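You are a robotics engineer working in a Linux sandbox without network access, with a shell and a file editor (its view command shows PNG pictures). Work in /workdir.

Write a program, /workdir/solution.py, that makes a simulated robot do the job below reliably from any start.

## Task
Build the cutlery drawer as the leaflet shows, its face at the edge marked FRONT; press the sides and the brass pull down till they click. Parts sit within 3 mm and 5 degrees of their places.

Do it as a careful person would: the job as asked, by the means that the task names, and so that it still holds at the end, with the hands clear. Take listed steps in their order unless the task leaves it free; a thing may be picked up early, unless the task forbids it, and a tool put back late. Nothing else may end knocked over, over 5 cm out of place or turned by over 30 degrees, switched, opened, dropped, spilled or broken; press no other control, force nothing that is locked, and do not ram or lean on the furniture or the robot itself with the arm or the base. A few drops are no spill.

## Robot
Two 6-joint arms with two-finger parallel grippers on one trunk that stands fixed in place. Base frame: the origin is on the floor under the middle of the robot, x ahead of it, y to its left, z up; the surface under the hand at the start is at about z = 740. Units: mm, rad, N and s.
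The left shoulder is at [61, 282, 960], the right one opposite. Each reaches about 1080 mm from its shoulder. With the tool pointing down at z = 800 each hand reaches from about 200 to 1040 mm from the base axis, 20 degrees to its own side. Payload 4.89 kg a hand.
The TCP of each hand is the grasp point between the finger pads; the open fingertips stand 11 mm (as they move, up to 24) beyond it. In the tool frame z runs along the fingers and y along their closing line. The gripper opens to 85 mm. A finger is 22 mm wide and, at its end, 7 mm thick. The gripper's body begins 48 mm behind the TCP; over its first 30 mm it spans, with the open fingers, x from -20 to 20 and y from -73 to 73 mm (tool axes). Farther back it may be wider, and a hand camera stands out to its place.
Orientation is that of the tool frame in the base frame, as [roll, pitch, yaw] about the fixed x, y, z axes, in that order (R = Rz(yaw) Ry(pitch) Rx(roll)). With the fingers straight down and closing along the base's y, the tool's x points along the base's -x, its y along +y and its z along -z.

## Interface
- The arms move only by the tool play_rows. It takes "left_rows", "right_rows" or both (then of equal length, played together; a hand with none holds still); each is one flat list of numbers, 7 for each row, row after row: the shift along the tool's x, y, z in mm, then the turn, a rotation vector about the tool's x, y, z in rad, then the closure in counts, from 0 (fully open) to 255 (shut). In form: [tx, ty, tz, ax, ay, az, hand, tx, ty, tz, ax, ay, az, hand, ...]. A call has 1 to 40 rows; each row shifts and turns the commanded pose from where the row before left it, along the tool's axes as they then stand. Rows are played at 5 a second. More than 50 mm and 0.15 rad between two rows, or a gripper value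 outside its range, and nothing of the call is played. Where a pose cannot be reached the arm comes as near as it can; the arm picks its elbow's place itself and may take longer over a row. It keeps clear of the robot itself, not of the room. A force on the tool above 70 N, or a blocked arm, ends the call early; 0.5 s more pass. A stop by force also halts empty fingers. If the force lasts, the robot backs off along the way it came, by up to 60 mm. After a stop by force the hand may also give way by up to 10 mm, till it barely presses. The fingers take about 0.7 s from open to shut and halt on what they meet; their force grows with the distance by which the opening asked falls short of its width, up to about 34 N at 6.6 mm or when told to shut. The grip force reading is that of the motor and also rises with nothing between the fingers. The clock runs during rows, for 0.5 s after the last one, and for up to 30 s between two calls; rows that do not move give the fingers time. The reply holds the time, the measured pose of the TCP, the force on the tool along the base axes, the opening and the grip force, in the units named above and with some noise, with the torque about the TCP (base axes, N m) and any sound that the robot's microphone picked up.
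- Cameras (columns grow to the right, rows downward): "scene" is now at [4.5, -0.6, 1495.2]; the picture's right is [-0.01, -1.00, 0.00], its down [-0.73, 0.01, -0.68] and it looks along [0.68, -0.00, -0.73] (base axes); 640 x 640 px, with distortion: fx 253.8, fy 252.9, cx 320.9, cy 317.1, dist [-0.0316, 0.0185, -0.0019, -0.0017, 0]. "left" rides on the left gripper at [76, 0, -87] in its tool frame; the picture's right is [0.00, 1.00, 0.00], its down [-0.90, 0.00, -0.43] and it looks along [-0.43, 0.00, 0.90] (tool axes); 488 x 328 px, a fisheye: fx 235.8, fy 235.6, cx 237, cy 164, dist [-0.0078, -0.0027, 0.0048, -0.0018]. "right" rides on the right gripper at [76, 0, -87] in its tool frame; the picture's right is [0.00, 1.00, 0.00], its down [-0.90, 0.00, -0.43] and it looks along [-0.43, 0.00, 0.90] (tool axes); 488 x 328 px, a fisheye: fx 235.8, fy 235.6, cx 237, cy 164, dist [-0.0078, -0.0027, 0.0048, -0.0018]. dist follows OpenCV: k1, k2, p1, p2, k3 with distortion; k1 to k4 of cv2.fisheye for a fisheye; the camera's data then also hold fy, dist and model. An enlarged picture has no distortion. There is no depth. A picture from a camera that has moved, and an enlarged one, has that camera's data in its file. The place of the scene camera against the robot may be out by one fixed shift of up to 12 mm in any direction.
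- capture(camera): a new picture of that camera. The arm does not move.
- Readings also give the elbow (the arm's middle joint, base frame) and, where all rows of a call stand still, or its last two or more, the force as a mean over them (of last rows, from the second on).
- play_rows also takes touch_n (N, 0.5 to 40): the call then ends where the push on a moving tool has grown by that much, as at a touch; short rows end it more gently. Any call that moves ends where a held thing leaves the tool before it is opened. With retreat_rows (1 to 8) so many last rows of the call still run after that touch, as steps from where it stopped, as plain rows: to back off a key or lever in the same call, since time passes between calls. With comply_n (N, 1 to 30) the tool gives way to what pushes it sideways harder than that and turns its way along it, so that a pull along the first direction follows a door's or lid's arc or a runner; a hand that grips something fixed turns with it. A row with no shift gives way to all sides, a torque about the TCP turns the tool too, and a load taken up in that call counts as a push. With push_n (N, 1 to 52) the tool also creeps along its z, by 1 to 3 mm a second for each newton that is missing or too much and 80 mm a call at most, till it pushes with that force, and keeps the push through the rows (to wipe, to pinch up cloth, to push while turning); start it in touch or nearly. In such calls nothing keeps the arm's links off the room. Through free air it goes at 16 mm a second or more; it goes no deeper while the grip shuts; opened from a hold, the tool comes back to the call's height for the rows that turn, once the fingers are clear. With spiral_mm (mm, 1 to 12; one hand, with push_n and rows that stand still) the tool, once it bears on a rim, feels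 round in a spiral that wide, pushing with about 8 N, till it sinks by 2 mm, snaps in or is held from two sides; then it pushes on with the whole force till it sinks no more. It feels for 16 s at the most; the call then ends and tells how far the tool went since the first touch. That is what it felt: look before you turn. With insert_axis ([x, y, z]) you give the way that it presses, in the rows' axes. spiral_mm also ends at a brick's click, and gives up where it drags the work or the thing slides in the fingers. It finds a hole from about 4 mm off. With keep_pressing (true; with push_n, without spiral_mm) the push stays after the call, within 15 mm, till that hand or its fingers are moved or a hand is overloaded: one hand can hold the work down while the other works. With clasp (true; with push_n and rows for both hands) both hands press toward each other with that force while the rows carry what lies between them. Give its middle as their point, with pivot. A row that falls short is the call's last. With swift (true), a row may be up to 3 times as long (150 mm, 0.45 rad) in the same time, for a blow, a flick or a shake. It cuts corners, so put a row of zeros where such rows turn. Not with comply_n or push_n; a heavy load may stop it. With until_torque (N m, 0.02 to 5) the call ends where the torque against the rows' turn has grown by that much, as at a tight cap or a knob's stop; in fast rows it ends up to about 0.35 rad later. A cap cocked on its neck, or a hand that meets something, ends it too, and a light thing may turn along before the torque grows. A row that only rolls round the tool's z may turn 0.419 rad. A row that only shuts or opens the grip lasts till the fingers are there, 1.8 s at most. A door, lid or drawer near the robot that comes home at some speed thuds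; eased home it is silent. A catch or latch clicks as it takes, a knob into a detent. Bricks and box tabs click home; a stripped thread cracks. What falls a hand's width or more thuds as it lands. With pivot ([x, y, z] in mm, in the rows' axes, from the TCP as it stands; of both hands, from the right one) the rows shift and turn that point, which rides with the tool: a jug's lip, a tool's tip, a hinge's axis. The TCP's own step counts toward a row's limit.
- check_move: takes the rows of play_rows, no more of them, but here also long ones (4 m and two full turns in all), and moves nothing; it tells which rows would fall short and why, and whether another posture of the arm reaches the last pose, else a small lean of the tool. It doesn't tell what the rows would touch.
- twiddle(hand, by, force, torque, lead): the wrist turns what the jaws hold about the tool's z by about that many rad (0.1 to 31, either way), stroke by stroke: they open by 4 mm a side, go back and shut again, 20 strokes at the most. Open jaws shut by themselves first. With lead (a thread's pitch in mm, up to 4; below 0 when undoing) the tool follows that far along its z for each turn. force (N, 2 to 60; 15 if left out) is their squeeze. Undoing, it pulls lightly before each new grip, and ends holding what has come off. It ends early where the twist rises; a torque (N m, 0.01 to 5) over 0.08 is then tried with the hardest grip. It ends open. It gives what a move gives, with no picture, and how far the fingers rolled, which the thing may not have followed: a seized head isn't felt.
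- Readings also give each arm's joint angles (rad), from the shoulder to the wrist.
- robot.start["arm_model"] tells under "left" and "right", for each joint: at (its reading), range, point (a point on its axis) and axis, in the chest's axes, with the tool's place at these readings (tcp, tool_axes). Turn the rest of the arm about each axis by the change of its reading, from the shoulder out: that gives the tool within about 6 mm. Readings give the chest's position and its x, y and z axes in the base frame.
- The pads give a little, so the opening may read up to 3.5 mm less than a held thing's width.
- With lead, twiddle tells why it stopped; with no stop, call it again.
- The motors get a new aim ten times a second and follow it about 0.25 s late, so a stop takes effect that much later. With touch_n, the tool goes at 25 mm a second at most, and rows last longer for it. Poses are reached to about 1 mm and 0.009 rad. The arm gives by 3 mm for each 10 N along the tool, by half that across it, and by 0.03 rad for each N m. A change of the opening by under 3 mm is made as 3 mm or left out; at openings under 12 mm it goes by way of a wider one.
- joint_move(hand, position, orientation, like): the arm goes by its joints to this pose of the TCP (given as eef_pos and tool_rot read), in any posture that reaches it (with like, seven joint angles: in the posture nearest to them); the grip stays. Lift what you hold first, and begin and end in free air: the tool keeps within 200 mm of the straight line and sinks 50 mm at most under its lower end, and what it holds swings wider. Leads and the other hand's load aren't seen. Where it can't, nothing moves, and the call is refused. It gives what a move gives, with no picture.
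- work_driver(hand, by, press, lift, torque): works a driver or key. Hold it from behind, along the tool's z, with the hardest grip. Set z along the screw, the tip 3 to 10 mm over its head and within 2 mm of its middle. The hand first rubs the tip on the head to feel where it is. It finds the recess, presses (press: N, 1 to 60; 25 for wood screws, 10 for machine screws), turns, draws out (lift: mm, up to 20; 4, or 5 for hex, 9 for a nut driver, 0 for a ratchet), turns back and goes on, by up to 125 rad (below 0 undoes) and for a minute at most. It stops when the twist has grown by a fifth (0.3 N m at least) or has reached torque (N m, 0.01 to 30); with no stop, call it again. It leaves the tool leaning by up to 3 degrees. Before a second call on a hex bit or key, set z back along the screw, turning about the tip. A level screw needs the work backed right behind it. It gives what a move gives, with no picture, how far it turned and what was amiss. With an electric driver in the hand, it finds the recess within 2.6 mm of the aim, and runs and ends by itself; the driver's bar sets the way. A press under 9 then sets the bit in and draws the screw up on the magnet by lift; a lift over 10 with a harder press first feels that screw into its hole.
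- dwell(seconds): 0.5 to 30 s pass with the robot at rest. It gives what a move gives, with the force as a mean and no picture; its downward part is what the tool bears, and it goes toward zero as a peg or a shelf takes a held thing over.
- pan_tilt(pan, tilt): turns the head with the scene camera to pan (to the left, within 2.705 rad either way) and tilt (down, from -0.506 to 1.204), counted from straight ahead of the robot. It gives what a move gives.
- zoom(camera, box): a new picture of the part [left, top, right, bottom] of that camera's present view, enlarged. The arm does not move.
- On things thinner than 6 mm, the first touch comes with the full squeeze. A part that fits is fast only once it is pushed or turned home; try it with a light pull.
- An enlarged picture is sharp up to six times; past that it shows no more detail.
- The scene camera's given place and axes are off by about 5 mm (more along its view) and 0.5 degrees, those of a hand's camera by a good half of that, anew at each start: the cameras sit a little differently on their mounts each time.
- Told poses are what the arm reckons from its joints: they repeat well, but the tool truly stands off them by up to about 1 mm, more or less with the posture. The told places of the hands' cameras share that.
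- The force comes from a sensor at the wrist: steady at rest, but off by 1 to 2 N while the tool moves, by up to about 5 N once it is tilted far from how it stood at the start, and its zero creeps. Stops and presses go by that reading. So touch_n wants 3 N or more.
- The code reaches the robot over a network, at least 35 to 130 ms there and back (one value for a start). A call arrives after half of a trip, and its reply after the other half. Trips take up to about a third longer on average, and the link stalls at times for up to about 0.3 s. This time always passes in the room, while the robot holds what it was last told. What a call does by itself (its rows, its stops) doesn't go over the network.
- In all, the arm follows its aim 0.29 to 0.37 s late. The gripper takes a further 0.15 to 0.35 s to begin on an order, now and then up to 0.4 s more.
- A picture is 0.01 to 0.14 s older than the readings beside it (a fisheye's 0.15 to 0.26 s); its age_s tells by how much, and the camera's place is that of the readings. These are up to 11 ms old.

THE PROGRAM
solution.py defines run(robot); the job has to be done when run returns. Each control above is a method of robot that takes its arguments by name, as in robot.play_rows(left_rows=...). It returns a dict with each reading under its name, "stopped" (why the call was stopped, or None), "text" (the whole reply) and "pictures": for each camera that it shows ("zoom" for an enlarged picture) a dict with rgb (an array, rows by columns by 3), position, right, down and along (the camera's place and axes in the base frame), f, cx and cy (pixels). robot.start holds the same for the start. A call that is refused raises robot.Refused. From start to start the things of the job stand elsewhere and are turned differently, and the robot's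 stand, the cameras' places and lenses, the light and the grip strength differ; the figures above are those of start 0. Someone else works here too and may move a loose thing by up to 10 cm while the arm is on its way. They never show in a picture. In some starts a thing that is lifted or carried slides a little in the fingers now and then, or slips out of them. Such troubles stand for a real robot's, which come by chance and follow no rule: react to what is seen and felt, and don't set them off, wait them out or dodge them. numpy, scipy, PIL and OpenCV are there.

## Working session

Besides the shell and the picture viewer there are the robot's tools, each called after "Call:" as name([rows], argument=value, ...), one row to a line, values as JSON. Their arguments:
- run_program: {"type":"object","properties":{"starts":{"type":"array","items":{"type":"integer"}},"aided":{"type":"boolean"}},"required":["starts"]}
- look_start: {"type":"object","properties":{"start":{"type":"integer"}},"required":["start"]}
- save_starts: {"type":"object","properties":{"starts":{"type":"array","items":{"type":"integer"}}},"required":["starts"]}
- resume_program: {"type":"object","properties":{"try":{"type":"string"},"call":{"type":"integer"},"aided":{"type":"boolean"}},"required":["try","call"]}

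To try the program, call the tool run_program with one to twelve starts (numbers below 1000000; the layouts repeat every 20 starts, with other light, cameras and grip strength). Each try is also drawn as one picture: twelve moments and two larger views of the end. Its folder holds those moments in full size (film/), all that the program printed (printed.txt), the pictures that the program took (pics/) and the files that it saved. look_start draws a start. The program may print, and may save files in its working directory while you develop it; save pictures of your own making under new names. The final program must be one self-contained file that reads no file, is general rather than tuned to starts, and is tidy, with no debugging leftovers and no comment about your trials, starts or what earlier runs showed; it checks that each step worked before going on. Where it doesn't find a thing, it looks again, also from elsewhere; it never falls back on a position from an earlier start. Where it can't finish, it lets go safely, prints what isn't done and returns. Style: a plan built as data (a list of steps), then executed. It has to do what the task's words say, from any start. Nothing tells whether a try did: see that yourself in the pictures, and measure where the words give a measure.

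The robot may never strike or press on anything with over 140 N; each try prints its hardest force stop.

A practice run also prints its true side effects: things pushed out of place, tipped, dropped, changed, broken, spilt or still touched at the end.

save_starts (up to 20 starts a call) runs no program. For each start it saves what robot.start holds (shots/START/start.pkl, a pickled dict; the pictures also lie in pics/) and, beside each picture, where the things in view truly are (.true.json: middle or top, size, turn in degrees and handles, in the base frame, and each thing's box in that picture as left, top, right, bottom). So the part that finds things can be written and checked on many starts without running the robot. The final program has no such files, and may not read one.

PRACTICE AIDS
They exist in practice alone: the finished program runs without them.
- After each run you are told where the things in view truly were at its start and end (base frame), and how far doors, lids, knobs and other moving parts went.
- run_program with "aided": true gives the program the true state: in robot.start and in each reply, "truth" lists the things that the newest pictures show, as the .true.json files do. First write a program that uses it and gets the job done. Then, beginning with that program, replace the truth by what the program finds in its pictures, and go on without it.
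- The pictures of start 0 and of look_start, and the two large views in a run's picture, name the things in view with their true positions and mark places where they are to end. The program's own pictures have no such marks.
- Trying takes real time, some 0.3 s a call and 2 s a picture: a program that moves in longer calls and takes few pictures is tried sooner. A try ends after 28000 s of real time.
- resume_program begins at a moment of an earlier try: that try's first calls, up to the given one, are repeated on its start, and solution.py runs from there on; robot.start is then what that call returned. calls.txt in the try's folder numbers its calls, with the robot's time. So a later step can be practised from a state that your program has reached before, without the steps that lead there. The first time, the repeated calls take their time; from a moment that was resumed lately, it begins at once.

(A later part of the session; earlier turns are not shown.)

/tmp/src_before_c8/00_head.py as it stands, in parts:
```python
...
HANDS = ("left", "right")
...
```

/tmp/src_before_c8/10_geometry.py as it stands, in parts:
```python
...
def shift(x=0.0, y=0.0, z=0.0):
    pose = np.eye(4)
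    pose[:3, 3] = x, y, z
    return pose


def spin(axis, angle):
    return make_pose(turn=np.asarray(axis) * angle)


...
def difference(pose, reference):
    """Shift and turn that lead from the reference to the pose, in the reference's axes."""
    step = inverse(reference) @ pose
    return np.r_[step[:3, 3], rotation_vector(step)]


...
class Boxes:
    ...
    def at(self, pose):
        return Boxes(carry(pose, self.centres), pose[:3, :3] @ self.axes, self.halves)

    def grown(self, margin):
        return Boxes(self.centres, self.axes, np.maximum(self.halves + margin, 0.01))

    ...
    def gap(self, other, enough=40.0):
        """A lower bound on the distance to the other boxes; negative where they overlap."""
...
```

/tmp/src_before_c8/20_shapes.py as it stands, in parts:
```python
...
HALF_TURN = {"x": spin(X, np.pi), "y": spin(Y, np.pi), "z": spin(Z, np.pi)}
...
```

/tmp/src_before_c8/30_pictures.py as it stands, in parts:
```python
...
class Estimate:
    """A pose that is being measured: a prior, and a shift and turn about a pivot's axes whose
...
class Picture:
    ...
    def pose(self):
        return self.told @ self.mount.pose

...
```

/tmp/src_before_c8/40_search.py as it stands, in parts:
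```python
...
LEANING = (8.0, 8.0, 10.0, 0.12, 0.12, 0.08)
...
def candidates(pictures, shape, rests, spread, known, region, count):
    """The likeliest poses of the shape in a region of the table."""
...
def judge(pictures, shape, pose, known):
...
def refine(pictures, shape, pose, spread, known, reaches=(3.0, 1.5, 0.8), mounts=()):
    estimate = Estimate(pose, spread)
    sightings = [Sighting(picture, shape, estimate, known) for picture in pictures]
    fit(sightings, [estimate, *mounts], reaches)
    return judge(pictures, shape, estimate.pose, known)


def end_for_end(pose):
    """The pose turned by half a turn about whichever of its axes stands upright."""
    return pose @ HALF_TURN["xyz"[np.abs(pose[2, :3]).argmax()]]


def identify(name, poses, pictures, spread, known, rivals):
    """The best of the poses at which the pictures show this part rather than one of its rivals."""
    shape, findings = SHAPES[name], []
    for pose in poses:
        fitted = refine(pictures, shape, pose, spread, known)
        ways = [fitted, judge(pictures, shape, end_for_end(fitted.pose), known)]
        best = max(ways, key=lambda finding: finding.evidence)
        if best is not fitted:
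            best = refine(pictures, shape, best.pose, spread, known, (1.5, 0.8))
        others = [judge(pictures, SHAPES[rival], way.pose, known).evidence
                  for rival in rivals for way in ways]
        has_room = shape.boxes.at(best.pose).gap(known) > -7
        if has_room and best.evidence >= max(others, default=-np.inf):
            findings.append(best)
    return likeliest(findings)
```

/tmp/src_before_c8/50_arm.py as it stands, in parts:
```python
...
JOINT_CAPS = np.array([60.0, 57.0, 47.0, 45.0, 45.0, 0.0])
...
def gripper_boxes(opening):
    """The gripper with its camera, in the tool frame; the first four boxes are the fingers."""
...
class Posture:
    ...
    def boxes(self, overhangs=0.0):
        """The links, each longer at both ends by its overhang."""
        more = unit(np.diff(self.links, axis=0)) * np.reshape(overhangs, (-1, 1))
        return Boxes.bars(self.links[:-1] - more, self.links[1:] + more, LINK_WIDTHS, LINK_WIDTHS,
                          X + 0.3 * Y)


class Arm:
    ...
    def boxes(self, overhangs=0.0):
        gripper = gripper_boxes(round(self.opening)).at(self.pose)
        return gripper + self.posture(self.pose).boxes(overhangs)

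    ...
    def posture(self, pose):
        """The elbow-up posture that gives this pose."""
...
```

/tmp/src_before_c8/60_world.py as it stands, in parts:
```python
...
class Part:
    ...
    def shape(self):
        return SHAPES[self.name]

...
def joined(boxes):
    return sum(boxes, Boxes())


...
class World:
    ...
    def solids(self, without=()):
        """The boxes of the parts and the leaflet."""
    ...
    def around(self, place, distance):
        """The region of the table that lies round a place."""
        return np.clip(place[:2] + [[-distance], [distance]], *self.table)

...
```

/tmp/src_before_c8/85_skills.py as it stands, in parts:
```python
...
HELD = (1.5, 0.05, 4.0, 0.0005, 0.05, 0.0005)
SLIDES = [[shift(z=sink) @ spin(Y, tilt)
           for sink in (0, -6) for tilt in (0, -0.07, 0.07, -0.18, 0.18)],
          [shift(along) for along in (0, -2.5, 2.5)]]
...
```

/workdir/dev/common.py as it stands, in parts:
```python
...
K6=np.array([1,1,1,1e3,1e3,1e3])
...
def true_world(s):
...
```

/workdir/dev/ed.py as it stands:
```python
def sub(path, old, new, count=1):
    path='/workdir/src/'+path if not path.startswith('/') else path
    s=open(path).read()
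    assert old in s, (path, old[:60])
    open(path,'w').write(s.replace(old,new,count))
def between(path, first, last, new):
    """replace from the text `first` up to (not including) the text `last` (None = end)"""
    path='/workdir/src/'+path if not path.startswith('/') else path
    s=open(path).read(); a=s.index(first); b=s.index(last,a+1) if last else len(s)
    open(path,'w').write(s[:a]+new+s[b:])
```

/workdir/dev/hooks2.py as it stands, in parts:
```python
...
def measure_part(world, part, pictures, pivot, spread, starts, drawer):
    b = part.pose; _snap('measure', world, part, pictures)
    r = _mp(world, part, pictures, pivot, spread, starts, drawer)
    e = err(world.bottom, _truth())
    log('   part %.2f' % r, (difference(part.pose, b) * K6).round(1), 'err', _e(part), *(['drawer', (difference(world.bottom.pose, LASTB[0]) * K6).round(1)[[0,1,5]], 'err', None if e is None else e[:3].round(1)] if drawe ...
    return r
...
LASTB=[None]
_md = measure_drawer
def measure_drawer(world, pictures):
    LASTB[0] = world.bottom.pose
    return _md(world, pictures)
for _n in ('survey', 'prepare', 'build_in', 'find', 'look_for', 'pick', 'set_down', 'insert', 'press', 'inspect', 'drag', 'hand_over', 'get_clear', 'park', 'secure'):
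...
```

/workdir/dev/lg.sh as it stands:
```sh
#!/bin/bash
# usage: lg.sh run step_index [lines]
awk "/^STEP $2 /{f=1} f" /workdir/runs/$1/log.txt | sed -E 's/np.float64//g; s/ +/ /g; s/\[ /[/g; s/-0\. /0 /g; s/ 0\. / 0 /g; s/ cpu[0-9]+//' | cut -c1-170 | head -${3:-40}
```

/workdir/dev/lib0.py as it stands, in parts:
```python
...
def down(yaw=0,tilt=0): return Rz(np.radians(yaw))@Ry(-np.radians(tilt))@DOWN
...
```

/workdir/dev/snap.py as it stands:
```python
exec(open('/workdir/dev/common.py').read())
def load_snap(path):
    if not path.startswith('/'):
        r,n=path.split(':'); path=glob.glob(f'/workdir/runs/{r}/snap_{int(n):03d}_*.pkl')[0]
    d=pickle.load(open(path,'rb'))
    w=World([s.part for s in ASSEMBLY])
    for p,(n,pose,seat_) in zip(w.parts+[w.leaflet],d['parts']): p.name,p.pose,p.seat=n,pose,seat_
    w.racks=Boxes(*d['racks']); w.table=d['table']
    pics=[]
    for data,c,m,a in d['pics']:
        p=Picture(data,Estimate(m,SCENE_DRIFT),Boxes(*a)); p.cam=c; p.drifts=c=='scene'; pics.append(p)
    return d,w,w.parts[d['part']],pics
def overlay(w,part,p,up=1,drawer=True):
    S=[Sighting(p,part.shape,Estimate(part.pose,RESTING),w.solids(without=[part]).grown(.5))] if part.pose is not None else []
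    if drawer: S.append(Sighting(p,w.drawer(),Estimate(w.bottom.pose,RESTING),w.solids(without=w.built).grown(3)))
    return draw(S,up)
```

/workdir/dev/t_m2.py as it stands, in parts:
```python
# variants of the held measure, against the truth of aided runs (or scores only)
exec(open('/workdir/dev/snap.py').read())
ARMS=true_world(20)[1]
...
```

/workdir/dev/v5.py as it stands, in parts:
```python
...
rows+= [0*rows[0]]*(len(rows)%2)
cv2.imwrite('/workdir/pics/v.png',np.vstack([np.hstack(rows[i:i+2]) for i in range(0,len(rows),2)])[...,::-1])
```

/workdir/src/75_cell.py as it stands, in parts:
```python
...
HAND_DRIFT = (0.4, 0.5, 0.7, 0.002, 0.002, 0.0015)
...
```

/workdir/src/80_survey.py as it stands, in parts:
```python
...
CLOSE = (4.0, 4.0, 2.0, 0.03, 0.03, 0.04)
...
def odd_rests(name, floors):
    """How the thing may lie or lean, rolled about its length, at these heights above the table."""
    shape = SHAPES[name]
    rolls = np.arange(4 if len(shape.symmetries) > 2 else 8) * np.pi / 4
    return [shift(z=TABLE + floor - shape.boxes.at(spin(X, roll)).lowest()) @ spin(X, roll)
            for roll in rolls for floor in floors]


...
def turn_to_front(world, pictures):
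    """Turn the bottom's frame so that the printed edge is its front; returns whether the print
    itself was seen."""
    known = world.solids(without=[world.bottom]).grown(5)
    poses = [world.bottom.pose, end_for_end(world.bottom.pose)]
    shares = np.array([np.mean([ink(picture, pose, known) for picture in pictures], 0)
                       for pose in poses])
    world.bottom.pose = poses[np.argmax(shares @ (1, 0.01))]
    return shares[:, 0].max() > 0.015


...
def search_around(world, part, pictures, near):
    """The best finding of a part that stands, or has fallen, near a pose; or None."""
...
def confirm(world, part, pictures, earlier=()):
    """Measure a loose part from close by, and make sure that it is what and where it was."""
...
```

```bash
cd /workdir && python3 - <<'EOF'
exec(open('/workdir/dev/ed.py').read())
sub('/workdir/dev/hooks2.py','''def measure_drawer(world, pictures):
    LASTB[0] = world.bottom.pose
    return _md(world, pictures)''','''def measure_drawer(world, pictures, *a):
    LASTB[0] = world.bottom.pose
    return _md(world, pictures, *a)''')
EOF
cat > dev/t_m3.py <<'EOF'
# replay a held measure with the current code, and draw it
exec(open('/workdir/dev/snap.py').read())
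ARMS=true_world(20)[1]
ims=[]
for spec in sys.argv[1:]:
    d,w,part,pics=load_snap(spec)
    tool=d['tools'][HANDS.index(pics[0].cam)]
    m=Estimate(pics[0].mount.pose,HAND_DRIFT); g=len(gripper_boxes(20))
    for p in pics:
        if p.cam!='scene': p.mount=m
        B=p.arms; p.arms=joined(B[k*(g+6):k*(g+6)+g]+ARMS[k].posture(d['tools'][k]).boxes(JOINT_CAPS) for k in (0,1))
    pivot = tool @ shift(z=6) @ spin(Y, np.arctan2(tool[2, 0], tool[2, 2]))
    near=np.linalg.norm(part.pose[:2,3]-w.bottom.pose[:2,3])<200
    dr=measure_drawer(w,pics,[pics[-1].mount]) if near else []
    b=part.pose
    sc=measure_part(w,part,pics,pivot,HELD,SLIDES,dr)
    print(spec,part.name,round(sc,2),(difference(part.pose,b)*K6).round(1),[round(judge([p],part.shape,part.pose,w.solids(without=[part])).score,2) for p in pics])
    ims+=[cv2.resize(overlay(w,part,p,2,near),(640,640) if p.cam=='scene' else (952,640)) for p in (pics[0],pics[-1])]
rows=[np.hstack(ims[i:i+2]) for i in range(0,len(ims),2)]
cv2.imwrite('/workdir/pics/v.png',np.vstack(rows)[...,::-1])
EOF
export OMP_NUM_THREADS=1 OPENBLAS_NUM_THREADS=1; ls runs/022_start136/*measure* runs/022_start133/*measure* | head -20; python3 dev/t_m3.py 022_start136:78 022_start133:52
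```

```text
runs/022_start133/snap_052_measure.pkl
runs/022_start133/snap_057_measure.pkl
runs/022_start133/snap_061_measure.pkl
runs/022_start133/snap_064_measure.pkl
runs/022_start133/snap_067_measure.pkl
runs/022_start133/snap_076_measure.pkl
runs/022_start133/snap_080_measure.pkl
runs/022_start133/snap_083_measure.pkl
runs/022_start133/snap_087_measure.pkl
runs/022_start133/snap_092_measure.pkl
runs/022_start133/snap_102_measure.pkl
runs/022_start133/snap_105_measure.pkl
runs/022_start133/snap_109_measure.pkl
runs/022_start133/snap_112_measure.pkl
runs/022_start133/snap_121_measure.pkl
runs/022_start133/snap_124_measure.pkl
runs/022_start133/snap_127_measure.pkl
runs/022_start133/snap_130_measure.pkl
runs/022_start133/snap_138_measure.pkl
runs/022_start133/snap_141_measure.pkl
022_start136:78 left side 0.79 [-2.1  1.6  1.3 -0.1  4.7 -0.4] [np.float64(0.79), np.float64(0.86)]
022_start133:52 left side 0.62 [  0.9  -0.8   5.5  -0.2 -38.8  -0.2] [np.float64(0.56), np.float64(0.65)]
```

View /workdir/pics/v.png

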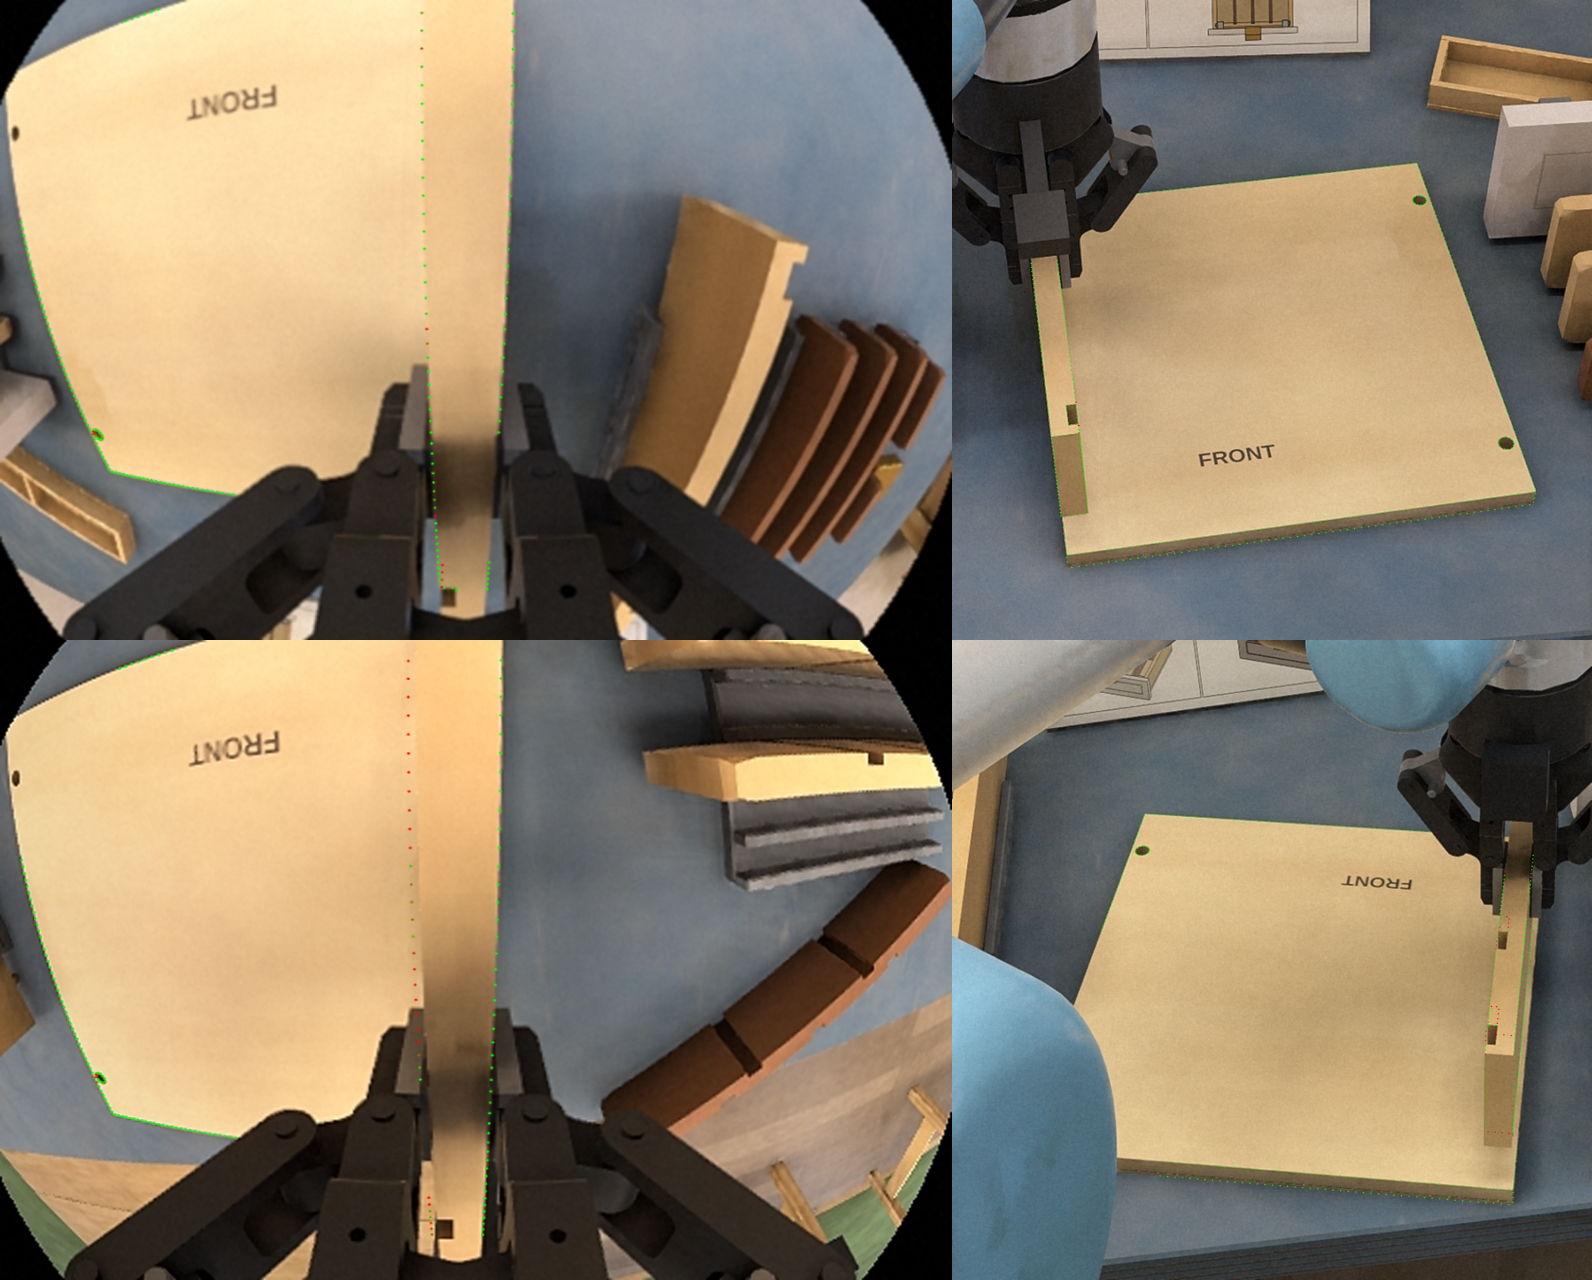

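```bash
cd /workdir && bash dev/lg.sh 022_start135 3 48; cat dev/v2.py dev/v4.py dev/v5.py; for r in runs/021_* runs/022_start12[5689] runs/022_start13[278]; do awk '/^STEP/{p=$4 $5} /^   part /{print p, $2}' $r/log.txt; done | python3 -c "
import sys,collections,numpy as np
d=collections.defaultdict(list)
for l in sys.stdin:
    a=l.split()
    if len(a)==2: d[a[0]].append(float(a[1]))
for k,v in d.items(): print(k,len(v),np.percentile(v,[0,2,10,50]).round(2))"
```

```text
STEP 3 #78 right side
[157s #78] build_in right side
[157s #78] pick right side
 scores ((0.76), (0.76))
 confirm [0.4 0.6 0 0. 0 -0.6] err None
 scores ((0.81), (0.86))
 confirm [-0.3 -0.2 0 0 0 0.5] err None
transfer left 0.03506597184201045
[171s #87] insert left right side 
 call 90 play_rows | stopped in row 5 (left hand): the held thing left the tool; the commanded pose is now the | heard 
SETBACK the right side slipped out of the left hand
[177s #90] get_clear
[180s #92] build_in right side
[180s #92] find right side
[180s #92] look_for right side 
 found [((0.06), -174), None, ((0.84), 290)]
 at [707. -163.37 755.55] up [-0.02 -0.99 -0.14] err None
[189s #97] park right side 
[189s #97] hand_over right side 
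[189s #97] pick right side
 scores ((0.78), (0.78))
 confirm [-0.3 -0.1 0.3 -6.7 -0.4 0.9] err None
 scores ((0.79), (0.75))
 confirm [0 -0.1 -0.1 -6.9 0.7 -0.5] err None
 part 0.56 [1.9 -0.5 0 0 0. 3.2] err None
 scores ((0.75), (0.75))
SETBACK the right side stands otherwise than it seemed
[237s #111] get_clear
[238s #112] build_in right side
[238s #112] park right side 
[238s #112] hand_over right side 
[238s #112] pick right side
 part 0.61 [-0.6 0.1 0 0 -0.2 -0.8] err None
 scores ((0.77), (0.77))
SETBACK the right side stands otherwise than it seemed
[244s #117] get_clear
[246s #118] build_in right side
[246s #118] park right side 
[246s #118] hand_over right side 
[246s #118] pick right side
 part 0.59 [1. 2.3 0 0 -0.1 -1.5] err None
 scores ((0.75), (0.75))
SETBACK the right side stands otherwise than it seemed
[252s #123] get_clear
[253s #124] build_in right side
[253s #124] park right side 
[253s #124] hand_over right side 
[253s #124] pick right side
# full pictures of a snap with the part's and the drawer's edges after re-running the measure
exec(open('/workdir/dev/snap.py').read())
rows=[]
for a in sys.argv[1:]:
    d,w,part,pics=load_snap(a); row=[]
    for p in pics:
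        up=720/p.size[1] if p.cam!='scene' else 720/p.size[1]
        im=overlay(w,part,p,up); row.append(np.uint8(255*(im/255.)**0.7))
    rows.append(np.hstack([row[0],row[-1]]))
cv2.imwrite('/workdir/pics/v.png',np.vstack(rows)[...,::-1])
# raw pictures of snaps (last three), side by side
exec(open('/workdir/dev/snap.py').read())
rows=[]
for a in sys.argv[1:]:
    d,w,part,pics=load_snap(a); row=[]
    for p in pics[-3:]:
        im=np.ascontiguousarray(p.rgb); up=500/im.shape[0]
        im=overlay(w,part,p,up,drawer=False) if part.pose is not None else cv2.resize(im,None,fx=up,fy=up,interpolation=cv2.INTER_AREA)
        row.append(im)
    row=np.hstack(row); rows.append(np.pad(row,((0,0),(0,max(0,2000-row.shape[1])),(0,0)))[:,:2000])
cv2.imwrite('/workdir/pics/v.png',np.vstack(rows)[...,::-1])
# snaps with the pose that the NEXT snap starts from replaced by this snap's fit; hand + scene
exec(open('/workdir/dev/snap.py').read())
rows=[]
for a in sys.argv[1:]:
    d,w,part,pics=load_snap(a); row=[]
    tool=d['tools'][HANDS.index(pics[0].cam)]
    print(a,'hold',(difference(POINT_DOWN@inverse(tool)@part.pose,np.eye(4))*K6).round(0),'tool z',tool[:3,2])
    for p in (pics[0],pics[-1]):
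        row.append(overlay(w,part,p,420/p.size[1]))
    rows.append(np.hstack(row))
rows+= [0*rows[0]]*(len(rows)%2)
cv2.imwrite('/workdir/pics/v.png',np.vstack([np.hstack(rows[i:i+2]) for i in range(0,len(rows),2)])[...,::-1])
leftside 64 [0.28 0.52 0.62 0.8 ]
rightside 75 [0.12 0.34 0.56 0.81]
innerfront 53 [0.37 0.48 0.58 0.79]
back 67 [0.32 0.56 0.66 0.76]
crossdivider 66 [0.33 0.45 0.62 0.73]
longdivider 163 [0.21 0.26 0.49 0.72]
shortdivider 124 [0.18 0.21 0.33 0.54]
face 51 [0.43 0.48 0.56 0.73]
pull 60 [0.48 0.51 0.59 0.71]
till 56 [0.53 0.64 0.72 0.8 ]
```

```bash
cd /workdir && export OMP_NUM_THREADS=1 OPENBLAS_NUM_THREADS=1; ls runs/022_start135/*.pkl | sed 's/.*snap_//' | sed -n 8,22p | tr '\n' ' '; python3 dev/v4.py 022_start135:103 022_start135:109 022_start135:111
```

```text
083_confirm.pkl 097_find.pkl 099_confirm.pkl 101_confirm.pkl 108_measure.pkl 111_confirm.pkl 115_measure.pkl 117_confirm.pkl 121_measure.pkl 123_confirm.pkl 127_measure.pkl 129_confirm.pkl 133_measure.pkl 135_confirm.pkl 139_measure.pkl Traceback (most recent call last):
  File "/workdir/dev/v4.py", line 5, in <module>
    d,w,part,pics=load_snap(a); row=[]
                  ~~~~~~~~~^^^
  File "<string>", line 4, in load_snap
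IndexError: list index out of range
```

```bash
cd /workdir && export OMP_NUM_THREADS=1 OPENBLAS_NUM_THREADS=1; python3 dev/v4.py 022_start135:101 022_start135:108 022_start135:111; python3 - <<'EOF'
exec(open('/workdir/dev/snap.py').read())
d,w,part,pics=load_snap('022_start135:111'); b=part.pose
try: confirm(w,part,pics)
except Setback as e: print(e)
print(difference(part.pose,b), b[2,:3])
known=w.solids(without=[part])
for P in (b,end_for_end(b)):
    f=refine(pics,part.shape,P,CLOSE,known); print(f.score,f.evidence,difference(f.pose,P))
EOF
```

```text
the right side stands otherwise than it seemed
[-0.32  2.46  2.99  0.02 -0.06  3.14] [ 0.07 -0.72  0.7 ]
0.6948253659703214 -4.626444354547351 [-0.27  2.56  2.58  0.04  0.01 -0.  ]
0.644914565940296 -14.08952990353879 [ 0.27  2.26 -2.45 -0.03  0.01  0.  ]
```

View /workdir/pics/v.png

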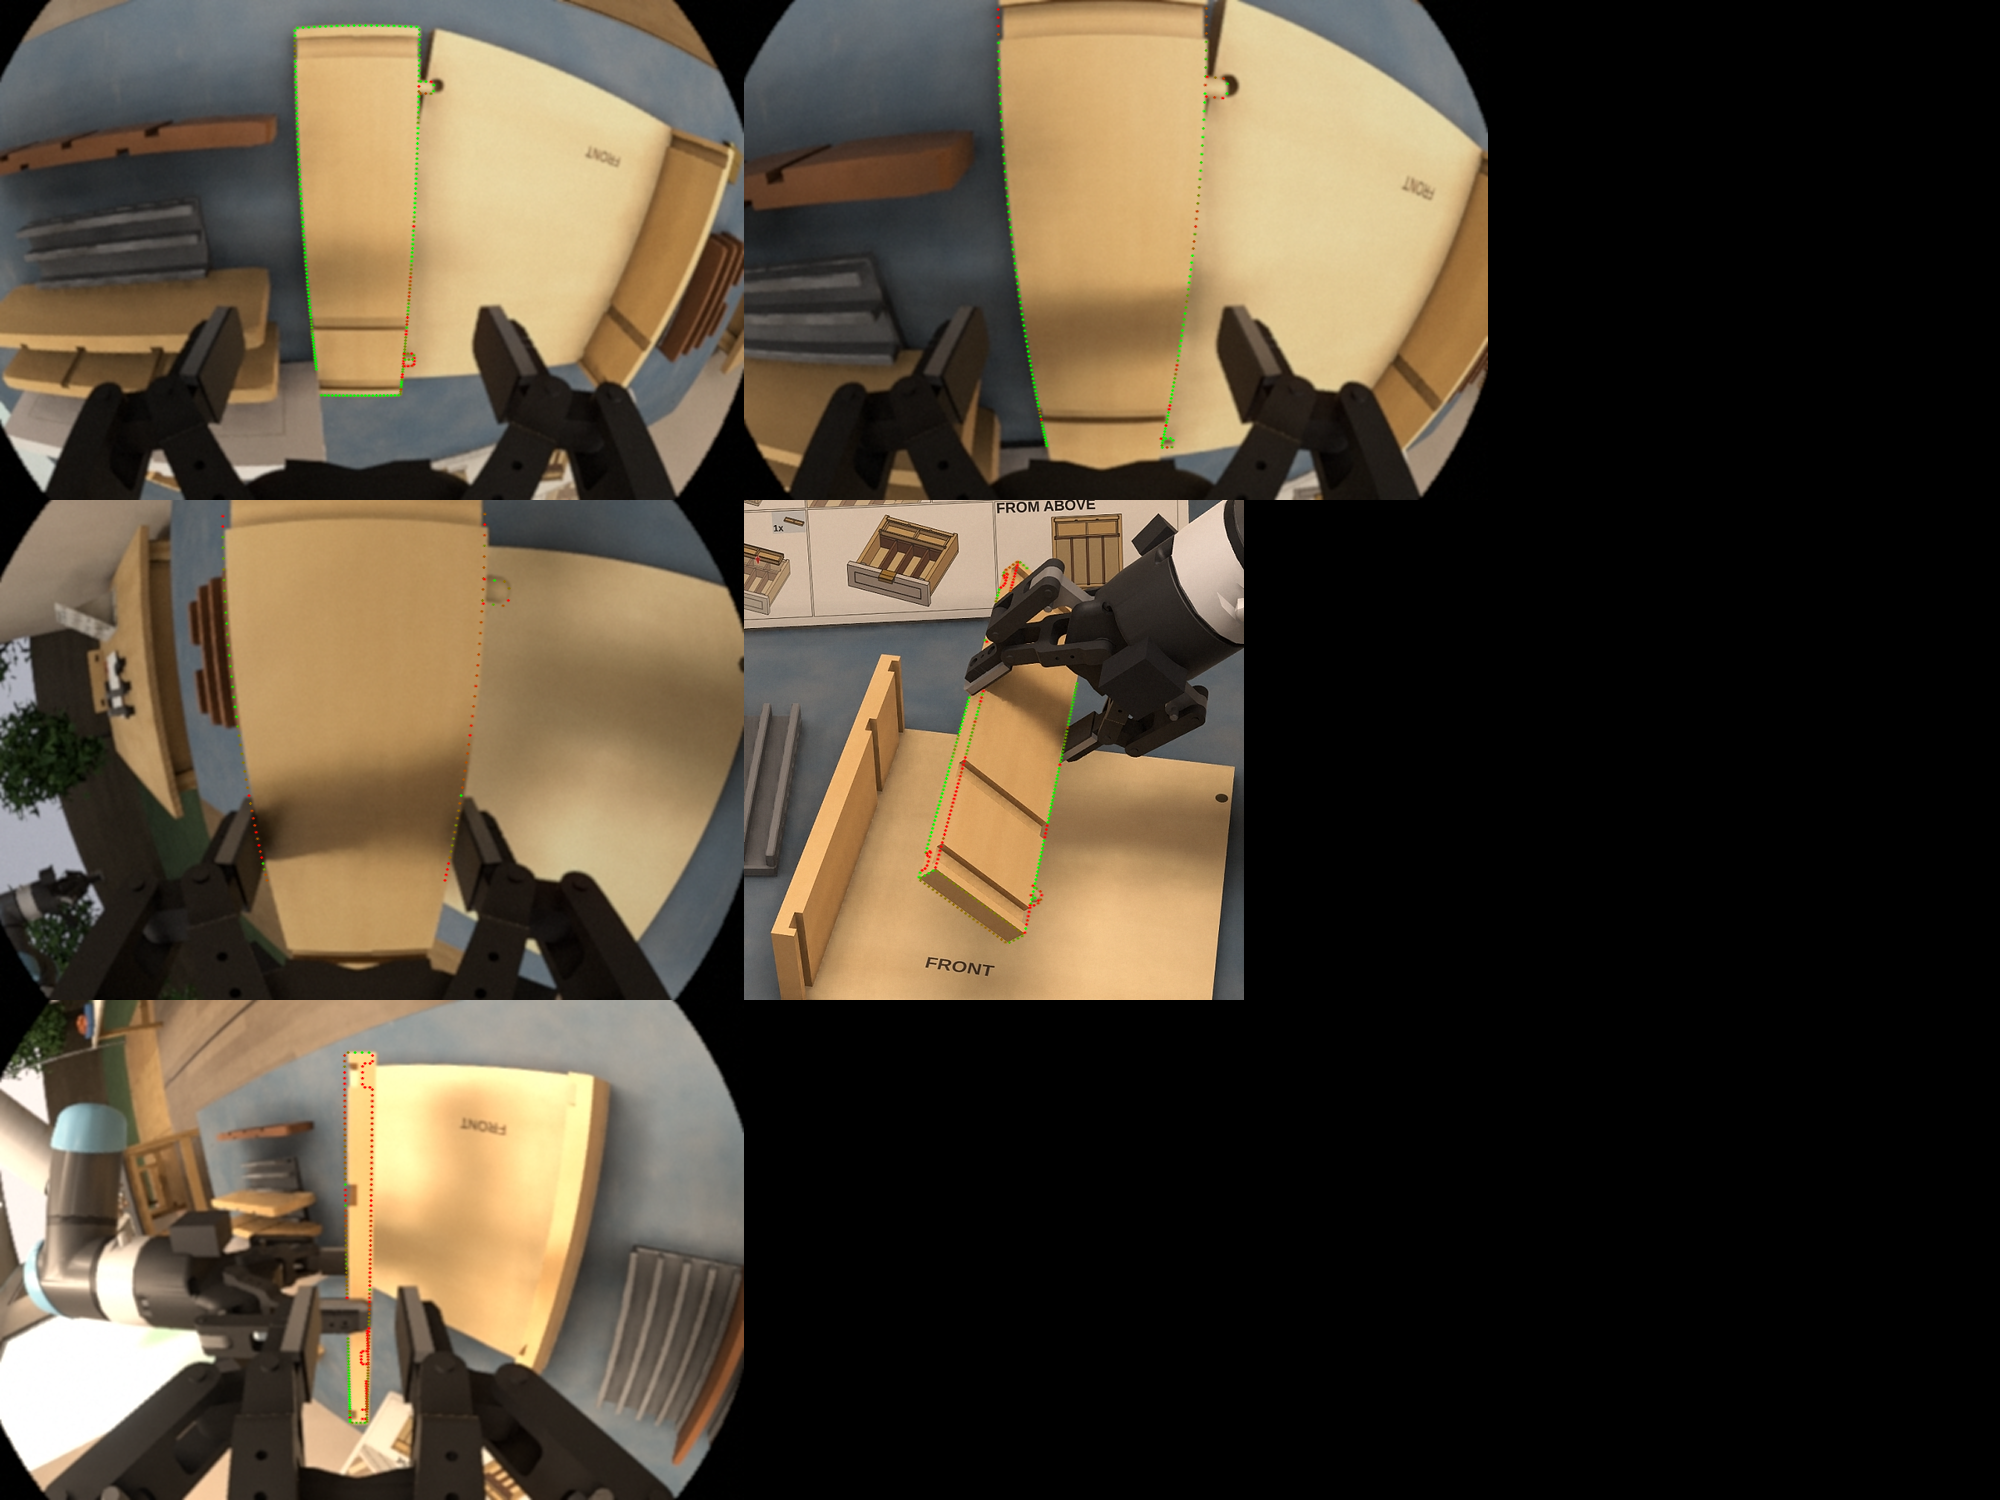

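```bash
cd /workdir && cat > /tmp/e2.py <<'EOF'
exec(open('/workdir/dev/ed.py').read())
between('40_search.py','def end_for_end(pose):','def identify(','''def turned_about(pose):
    """The other poses that give a part the same outline, but for those that turn it upside down."""
    return [pose @ HALF_TURN[axis] for axis in ("z" if pose[2, 2] > 0.9 else "xyz")]


''')
sub('40_search.py','''        ways = [fitted, judge(pictures, shape, end_for_end(fitted.pose), known)]
''','''        ways = [fitted, *(judge(pictures, shape, way, known) for way in turned_about(fitted.pose))]
''')
sub('80_survey.py','poses = [world.bottom.pose, end_for_end(world.bottom.pose)]','poses = [world.bottom.pose, world.bottom.pose @ HALF_TURN["z"]]')
EOF
python3 /tmp/e2.py; grep -n end_for_end src/*; export OMP_NUM_THREADS=1 OPENBLAS_NUM_THREADS=1; cat > dev/t_find.py <<'EOF'
# replay search_around on find-snaps
exec(open('/workdir/dev/snap.py').read())
rows=[]
def log(*a): print(*[str(x).replace('np.float64','') for x in a])
for a in sys.argv[1:]:
    d,w,part,pics=load_snap(a); t=time.time()
    f=search_around(w,part,pics,d['last'])
    print(a,part.name,f and (round(f.score,2),f.pose[:3,3].round(0),'up',f.pose[2,:3].round(2)),round(time.time()-t,1))
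    part.pose=f.pose if f else None; row=[]
    for p in pics[-3:]:
        im=np.ascontiguousarray(p.rgb); up=500/im.shape[0]
        row.append(overlay(w,part,p,up,drawer=False) if f else cv2.resize(im,None,fx=up,fy=up,interpolation=cv2.INTER_AREA))
    row=np.hstack(row); rows.append(np.pad(row,((0,0),(0,max(0,2000-row.shape[1])),(0,0)))[:,:2000])
cv2.imwrite('/workdir/pics/v.png',np.vstack(rows)[...,::-1])
EOF
python3 dev/t_find.py 022_start135:97 022_start120:103 022_start120:107
```

```text
   found [((0.06), -174), None, ((0.88), 462)]
022_start135:97 right side (np.float64(0.88), array([ 707., -163.,  756.]), 'up', array([ 0.02,  0.99, -0.15])) 5.0
   found [((0.15), -115), None, None]
022_start120:103 right side (np.float64(0.15), array([702., -94., 795.]), 'up', array([ 0.02, -0.04,  1.  ])) 5.0
   found [((0.06), -350), None, ((0.4), 171)]
022_start120:107 right side (np.float64(0.4), array([ 679., -121.,  799.]), 'up', array([-0.03,  0.85,  0.52])) 10.0
```

View /workdir/pics/v.png

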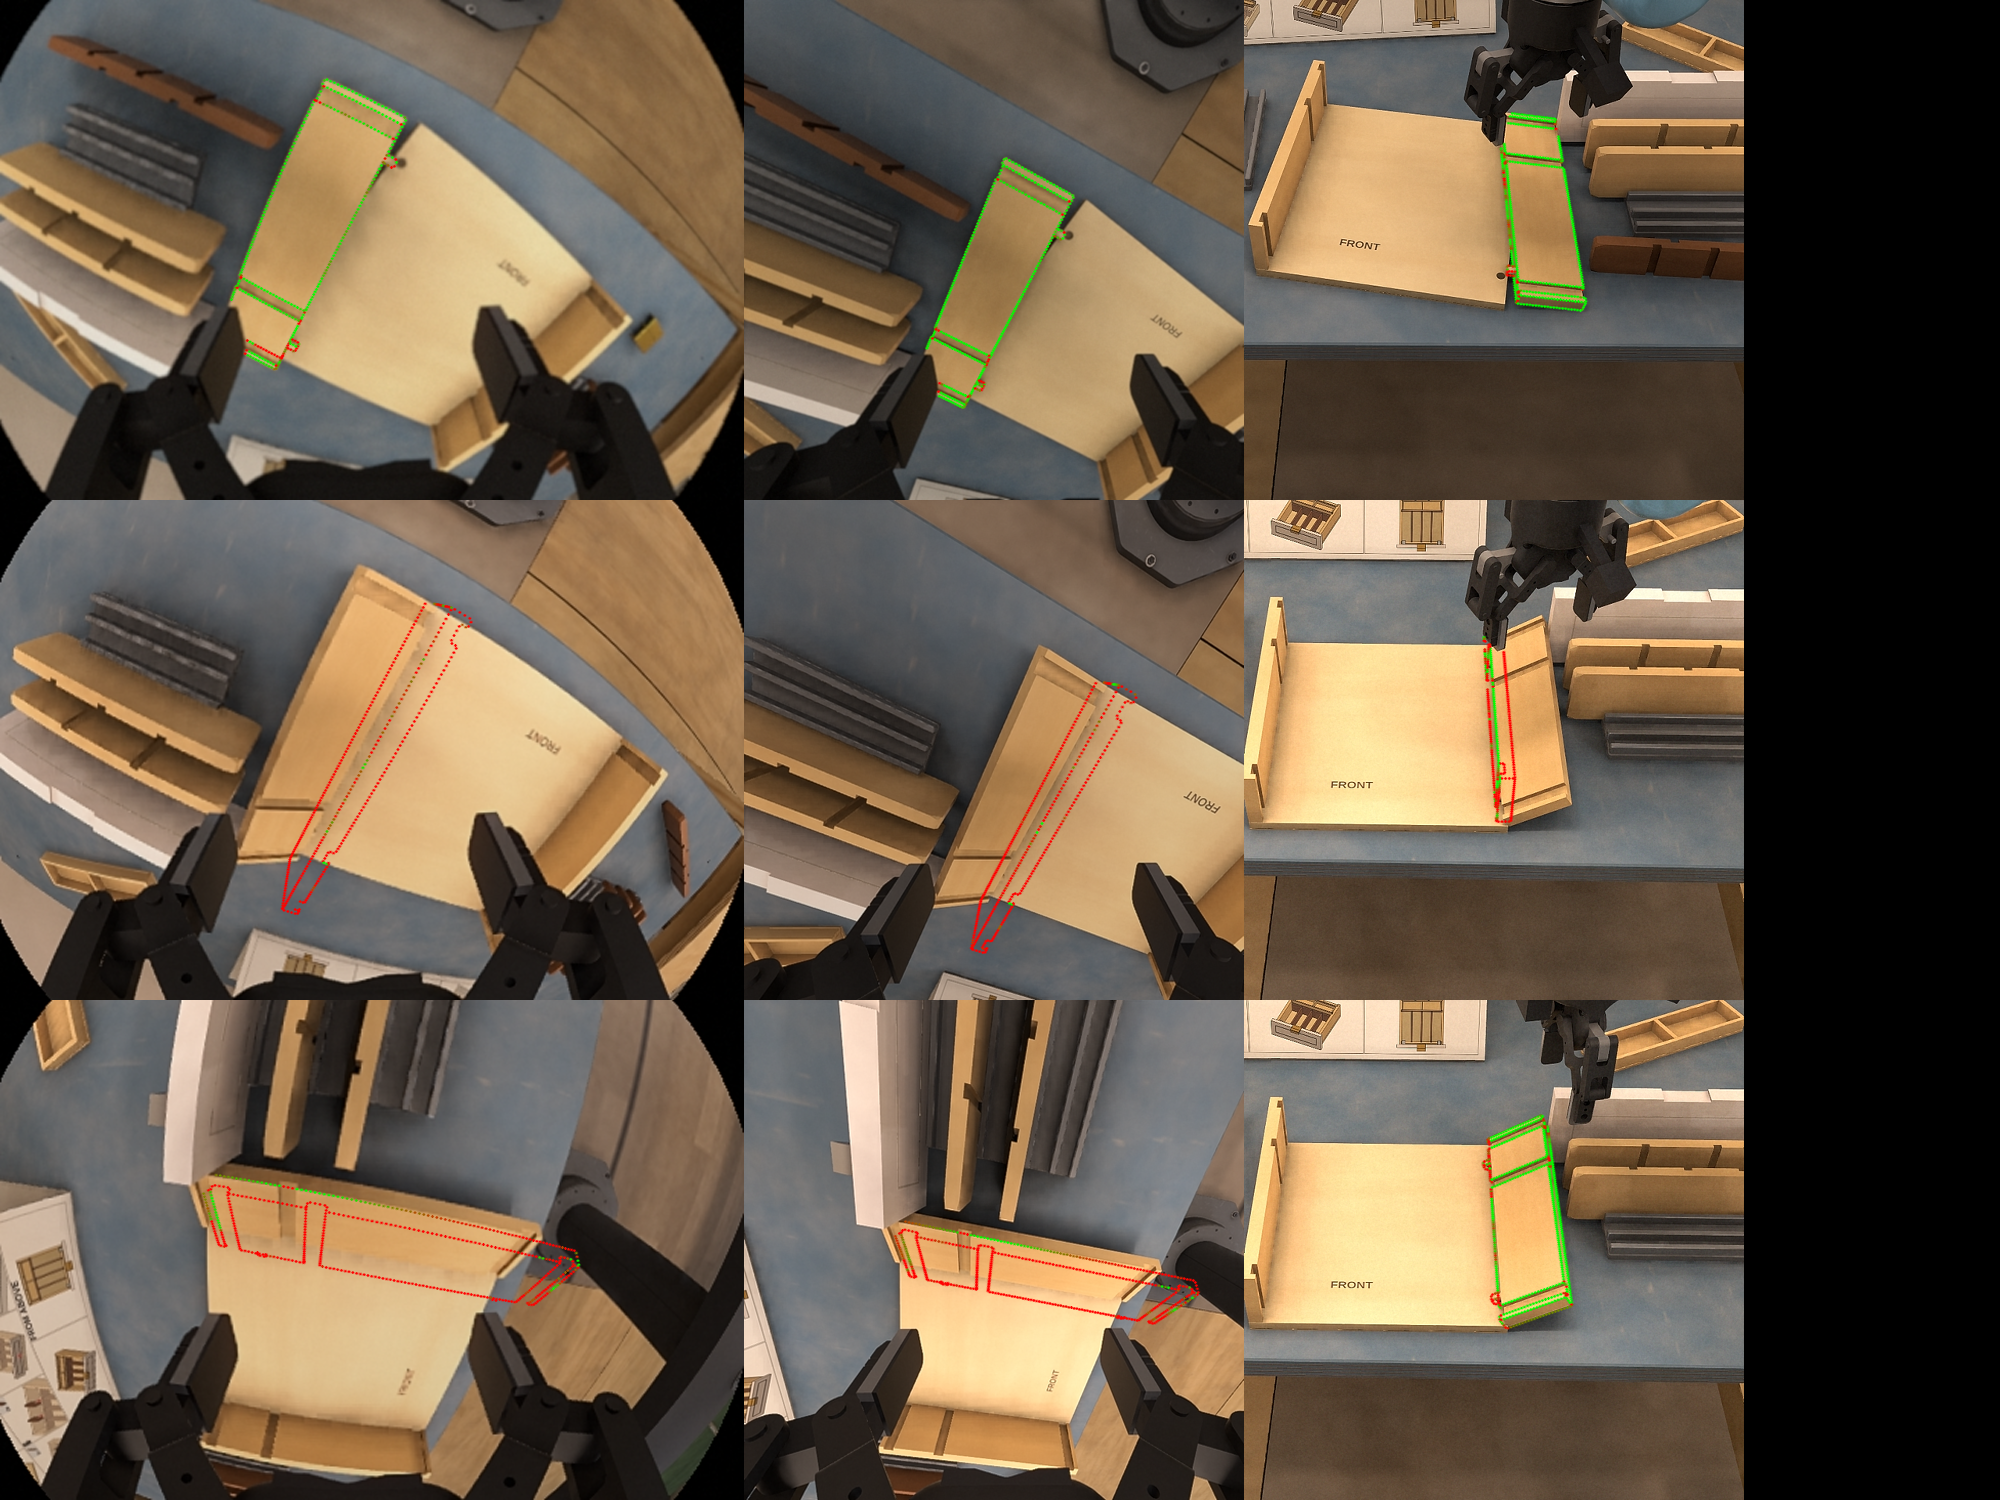

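```bash
cd /workdir && export OMP_NUM_THREADS=1 OPENBLAS_NUM_THREADS=1; cat > /tmp/t.py <<'EOF'
exec(open('/workdir/dev/snap.py').read())
for a in ('022_start120:103','022_start120:107'):
    d,w,part,pics=load_snap(a); near=d['last']
    known=w.solids(without=[part]).grown(1.5)
    poses=candidates(pics,part.shape,odd_rests(part.name,(4,22,57,80)),LEANING,known,w.around(near[:3,3],260),10)
    for P in poses:
        f=refine(pics,part.shape,P,LEANING,known)
        f2=refine(pics,part.shape,P,LEANING,known,(10,5,2.5,1.2,0.8))
        print(P[:3,3].round(0),P[2,:3].round(2),'->',f.pose[:3,3].round(0),round(f.score,2),round(part.shape.boxes.at(f.pose).gap(known),1),'|',f2.pose[:3,3].round(0),round(f2.score,2),f2.pose[2,:3].round(2),round(part.shape.boxes.at(f2.pose).gap(known),1))
    print()
EOF
python3 /tmp/t.py
```

```text
[ 693. -126.  783.] [-0.02  0.83  0.56] -> [ 697. -126.  778.] 0.65 -10.2 | [ 700. -126.  778.] 0.76 [-0.    0.84  0.54] -9.9
[683. 148. 805.] [-0.02  0.01  1.  ] -> [686. 149. 801.] 0.6 -14.7 | [688. 150. 799.] 0.66 [-0.01  0.02  1.  ] -14.9
[715. 146. 805.] [-0.11 -0.06  0.99] -> [716. 146. 804.] 0.55 -13.6 | [719. 148. 796.] 0.6 [-0.06 -0.05  1.  ] -15.4
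[ 691. -126.  783.] [-0.05 -0.84 -0.55] -> [ 695. -126.  778.] 0.63 -10.8 | [ 698. -126.  777.] 0.68 [-0.02 -0.84 -0.54] -10.4
[685. 148. 805.] [ 0.08 -0.    1.  ] -> [684. 148. 806.] 0.55 -15.4 | [689. 150. 800.] 0.64 [ 0.03 -0.03  1.  ] -15.7
[ 703. -127.  775.] [-0.04  0.83  0.55] -> [ 702. -127.  777.] 0.7 -10.8 | [ 703. -127.  776.] 0.83 [0.   0.85 0.53] -10.2
[670. 147. 810.] [-0.01 -0.03  1.  ] -> [671. 147. 809.] 0.54 -12.0 | [674. 149. 806.] 0.56 [-0.02 -0.05  1.  ] -14.4
[ 708. -126.  751.] [-0.01 -1.    0.05] -> [ 707. -127.  754.] 0.68 -12.2 | [ 707. -127.  755.] 0.67 [-0.02 -0.99  0.15] -12.2
[ 722. -126.  774.] [-0.02 -0.85 -0.53] -> [ 721. -126.  778.] 0.73 -13.8 | [ 721. -126.  778.] 0.74 [ 0.02 -0.84 -0.54] -14.1
[668. 145. 830.] [-0.04  0.08  1.  ] -> [669. 144. 829.] 0.49 -11.1 | [668. 145. 826.] 0.5 [-0.05  0.06  1.  ] -12.6

[ 679. -122.  798.] [-0.05  0.84  0.54] -> [ 679. -121.  799.] 0.4 -5.2 | [ 679. -125.  801.] 0.36 [-0.04  0.86  0.51] -5.5
[ 693. -126.  783.] [-0.02  0.83  0.56] -> [ 695. -126.  781.] 0.47 -10.1 | [ 702. -127.  776.] 0.86 [0.   0.84 0.53] -10.2
[677. 147. 806.] [0.02 0.03 1.  ] -> [676. 146. 805.] 0.61 -12.4 | [679. 148. 798.] 0.62 [0.08 0.02 1.  ] -15.6
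[683. 148. 805.] [-0.02  0.01  1.  ] -> [686. 149. 802.] 0.65 -14.5 | [691. 150. 798.] 0.7 [-0.03  0.02  1.  ] -15.5
[ 698. -126.  776.] [-0.03  0.86  0.52] -> [ 699. -127.  776.] 0.64 -10.6 | [ 702. -127.  776.] 0.86 [0.   0.84 0.53] -10.2
[715. 146. 805.] [-0.11 -0.06  0.99] -> [716. 147. 804.] 0.6 -14.0 | [712. 148. 798.] 0.66 [-0.12 -0.05  0.99] -16.7
[ 691. -126.  783.] [-0.05 -0.84 -0.55] -> [ 694. -126.  779.] 0.54 -10.7 | [ 700. -127.  776.] 0.65 [-0.02 -0.84 -0.53] -10.6
[ 686. -123.  794.] [-0.05  0.84  0.53] -> [ 686. -123.  795.] 0.34 -7.7 | [ 686. -125.  793.] 0.39 [-0.03  0.86  0.51] -8.8
[685. 148. 805.] [ 0.08 -0.    1.  ] -> [684. 149. 804.] 0.61 -15.8 | [689. 150. 800.] 0.69 [ 0.03 -0.03  1.  ] -15.7
[670. 147. 810.] [-0.01 -0.03  1.  ] -> [671. 147. 809.] 0.61 -12.0 | [677. 149. 807.] 0.64 [ 0.   -0.05  1.  ] -14.5
```

```bash
cd /workdir && export OMP_NUM_THREADS=1 OPENBLAS_NUM_THREADS=1; cat > dev/t_find2.py <<'EOF'
# regression: search_around on all find-snaps
exec(open('/workdir/dev/snap.py').read())
out={}
fs=[f for f in sorted(glob.glob('/workdir/runs/*/snap_*_find.pkl'))]
fs=[f for f in fs if not (('start120' in f and int(f.split('_')[-2])>125) or ('start133' in f and int(f.split('_')[-2])>720))]
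for f in fs[int(sys.argv[2])::2]:
    d,w,part,pics=load_snap(f); t=time.time()
    if d.get('last') is None: continue
    r=search_around(w,part,pics,d['last'])
    out[f[14:]]=(part.name,r and r.score,r and r.pose,time.time()-t)
pickle.dump(out,open(f'/tmp/find_{sys.argv[1]}_{sys.argv[2]}.pkl','wb'))
EOF
ls runs/*/snap_*_find.pkl | cut -d/ -f2 | uniq -c | tr '\n' ' '; (python3 dev/t_find2.py a 0 & python3 dev/t_find2.py a 1; wait); echo done
```

```text
      5 015_start54       1 016_start50       2 016_start66       4 016_start73       2 018_start69       1 018_start82       3 018_start83      16 018_start84       3 018_start85       4 018_start88       3 018_start92       2 018_start95       1 018_start96       1 018_start98     113 022_start120       2 022_start125       3 022_start126       3 022_start128       4 022_start129       2 022_start131       3 022_start132     113 022_start133       2 022_start135       6 022_start136       2 022_start137 done
```

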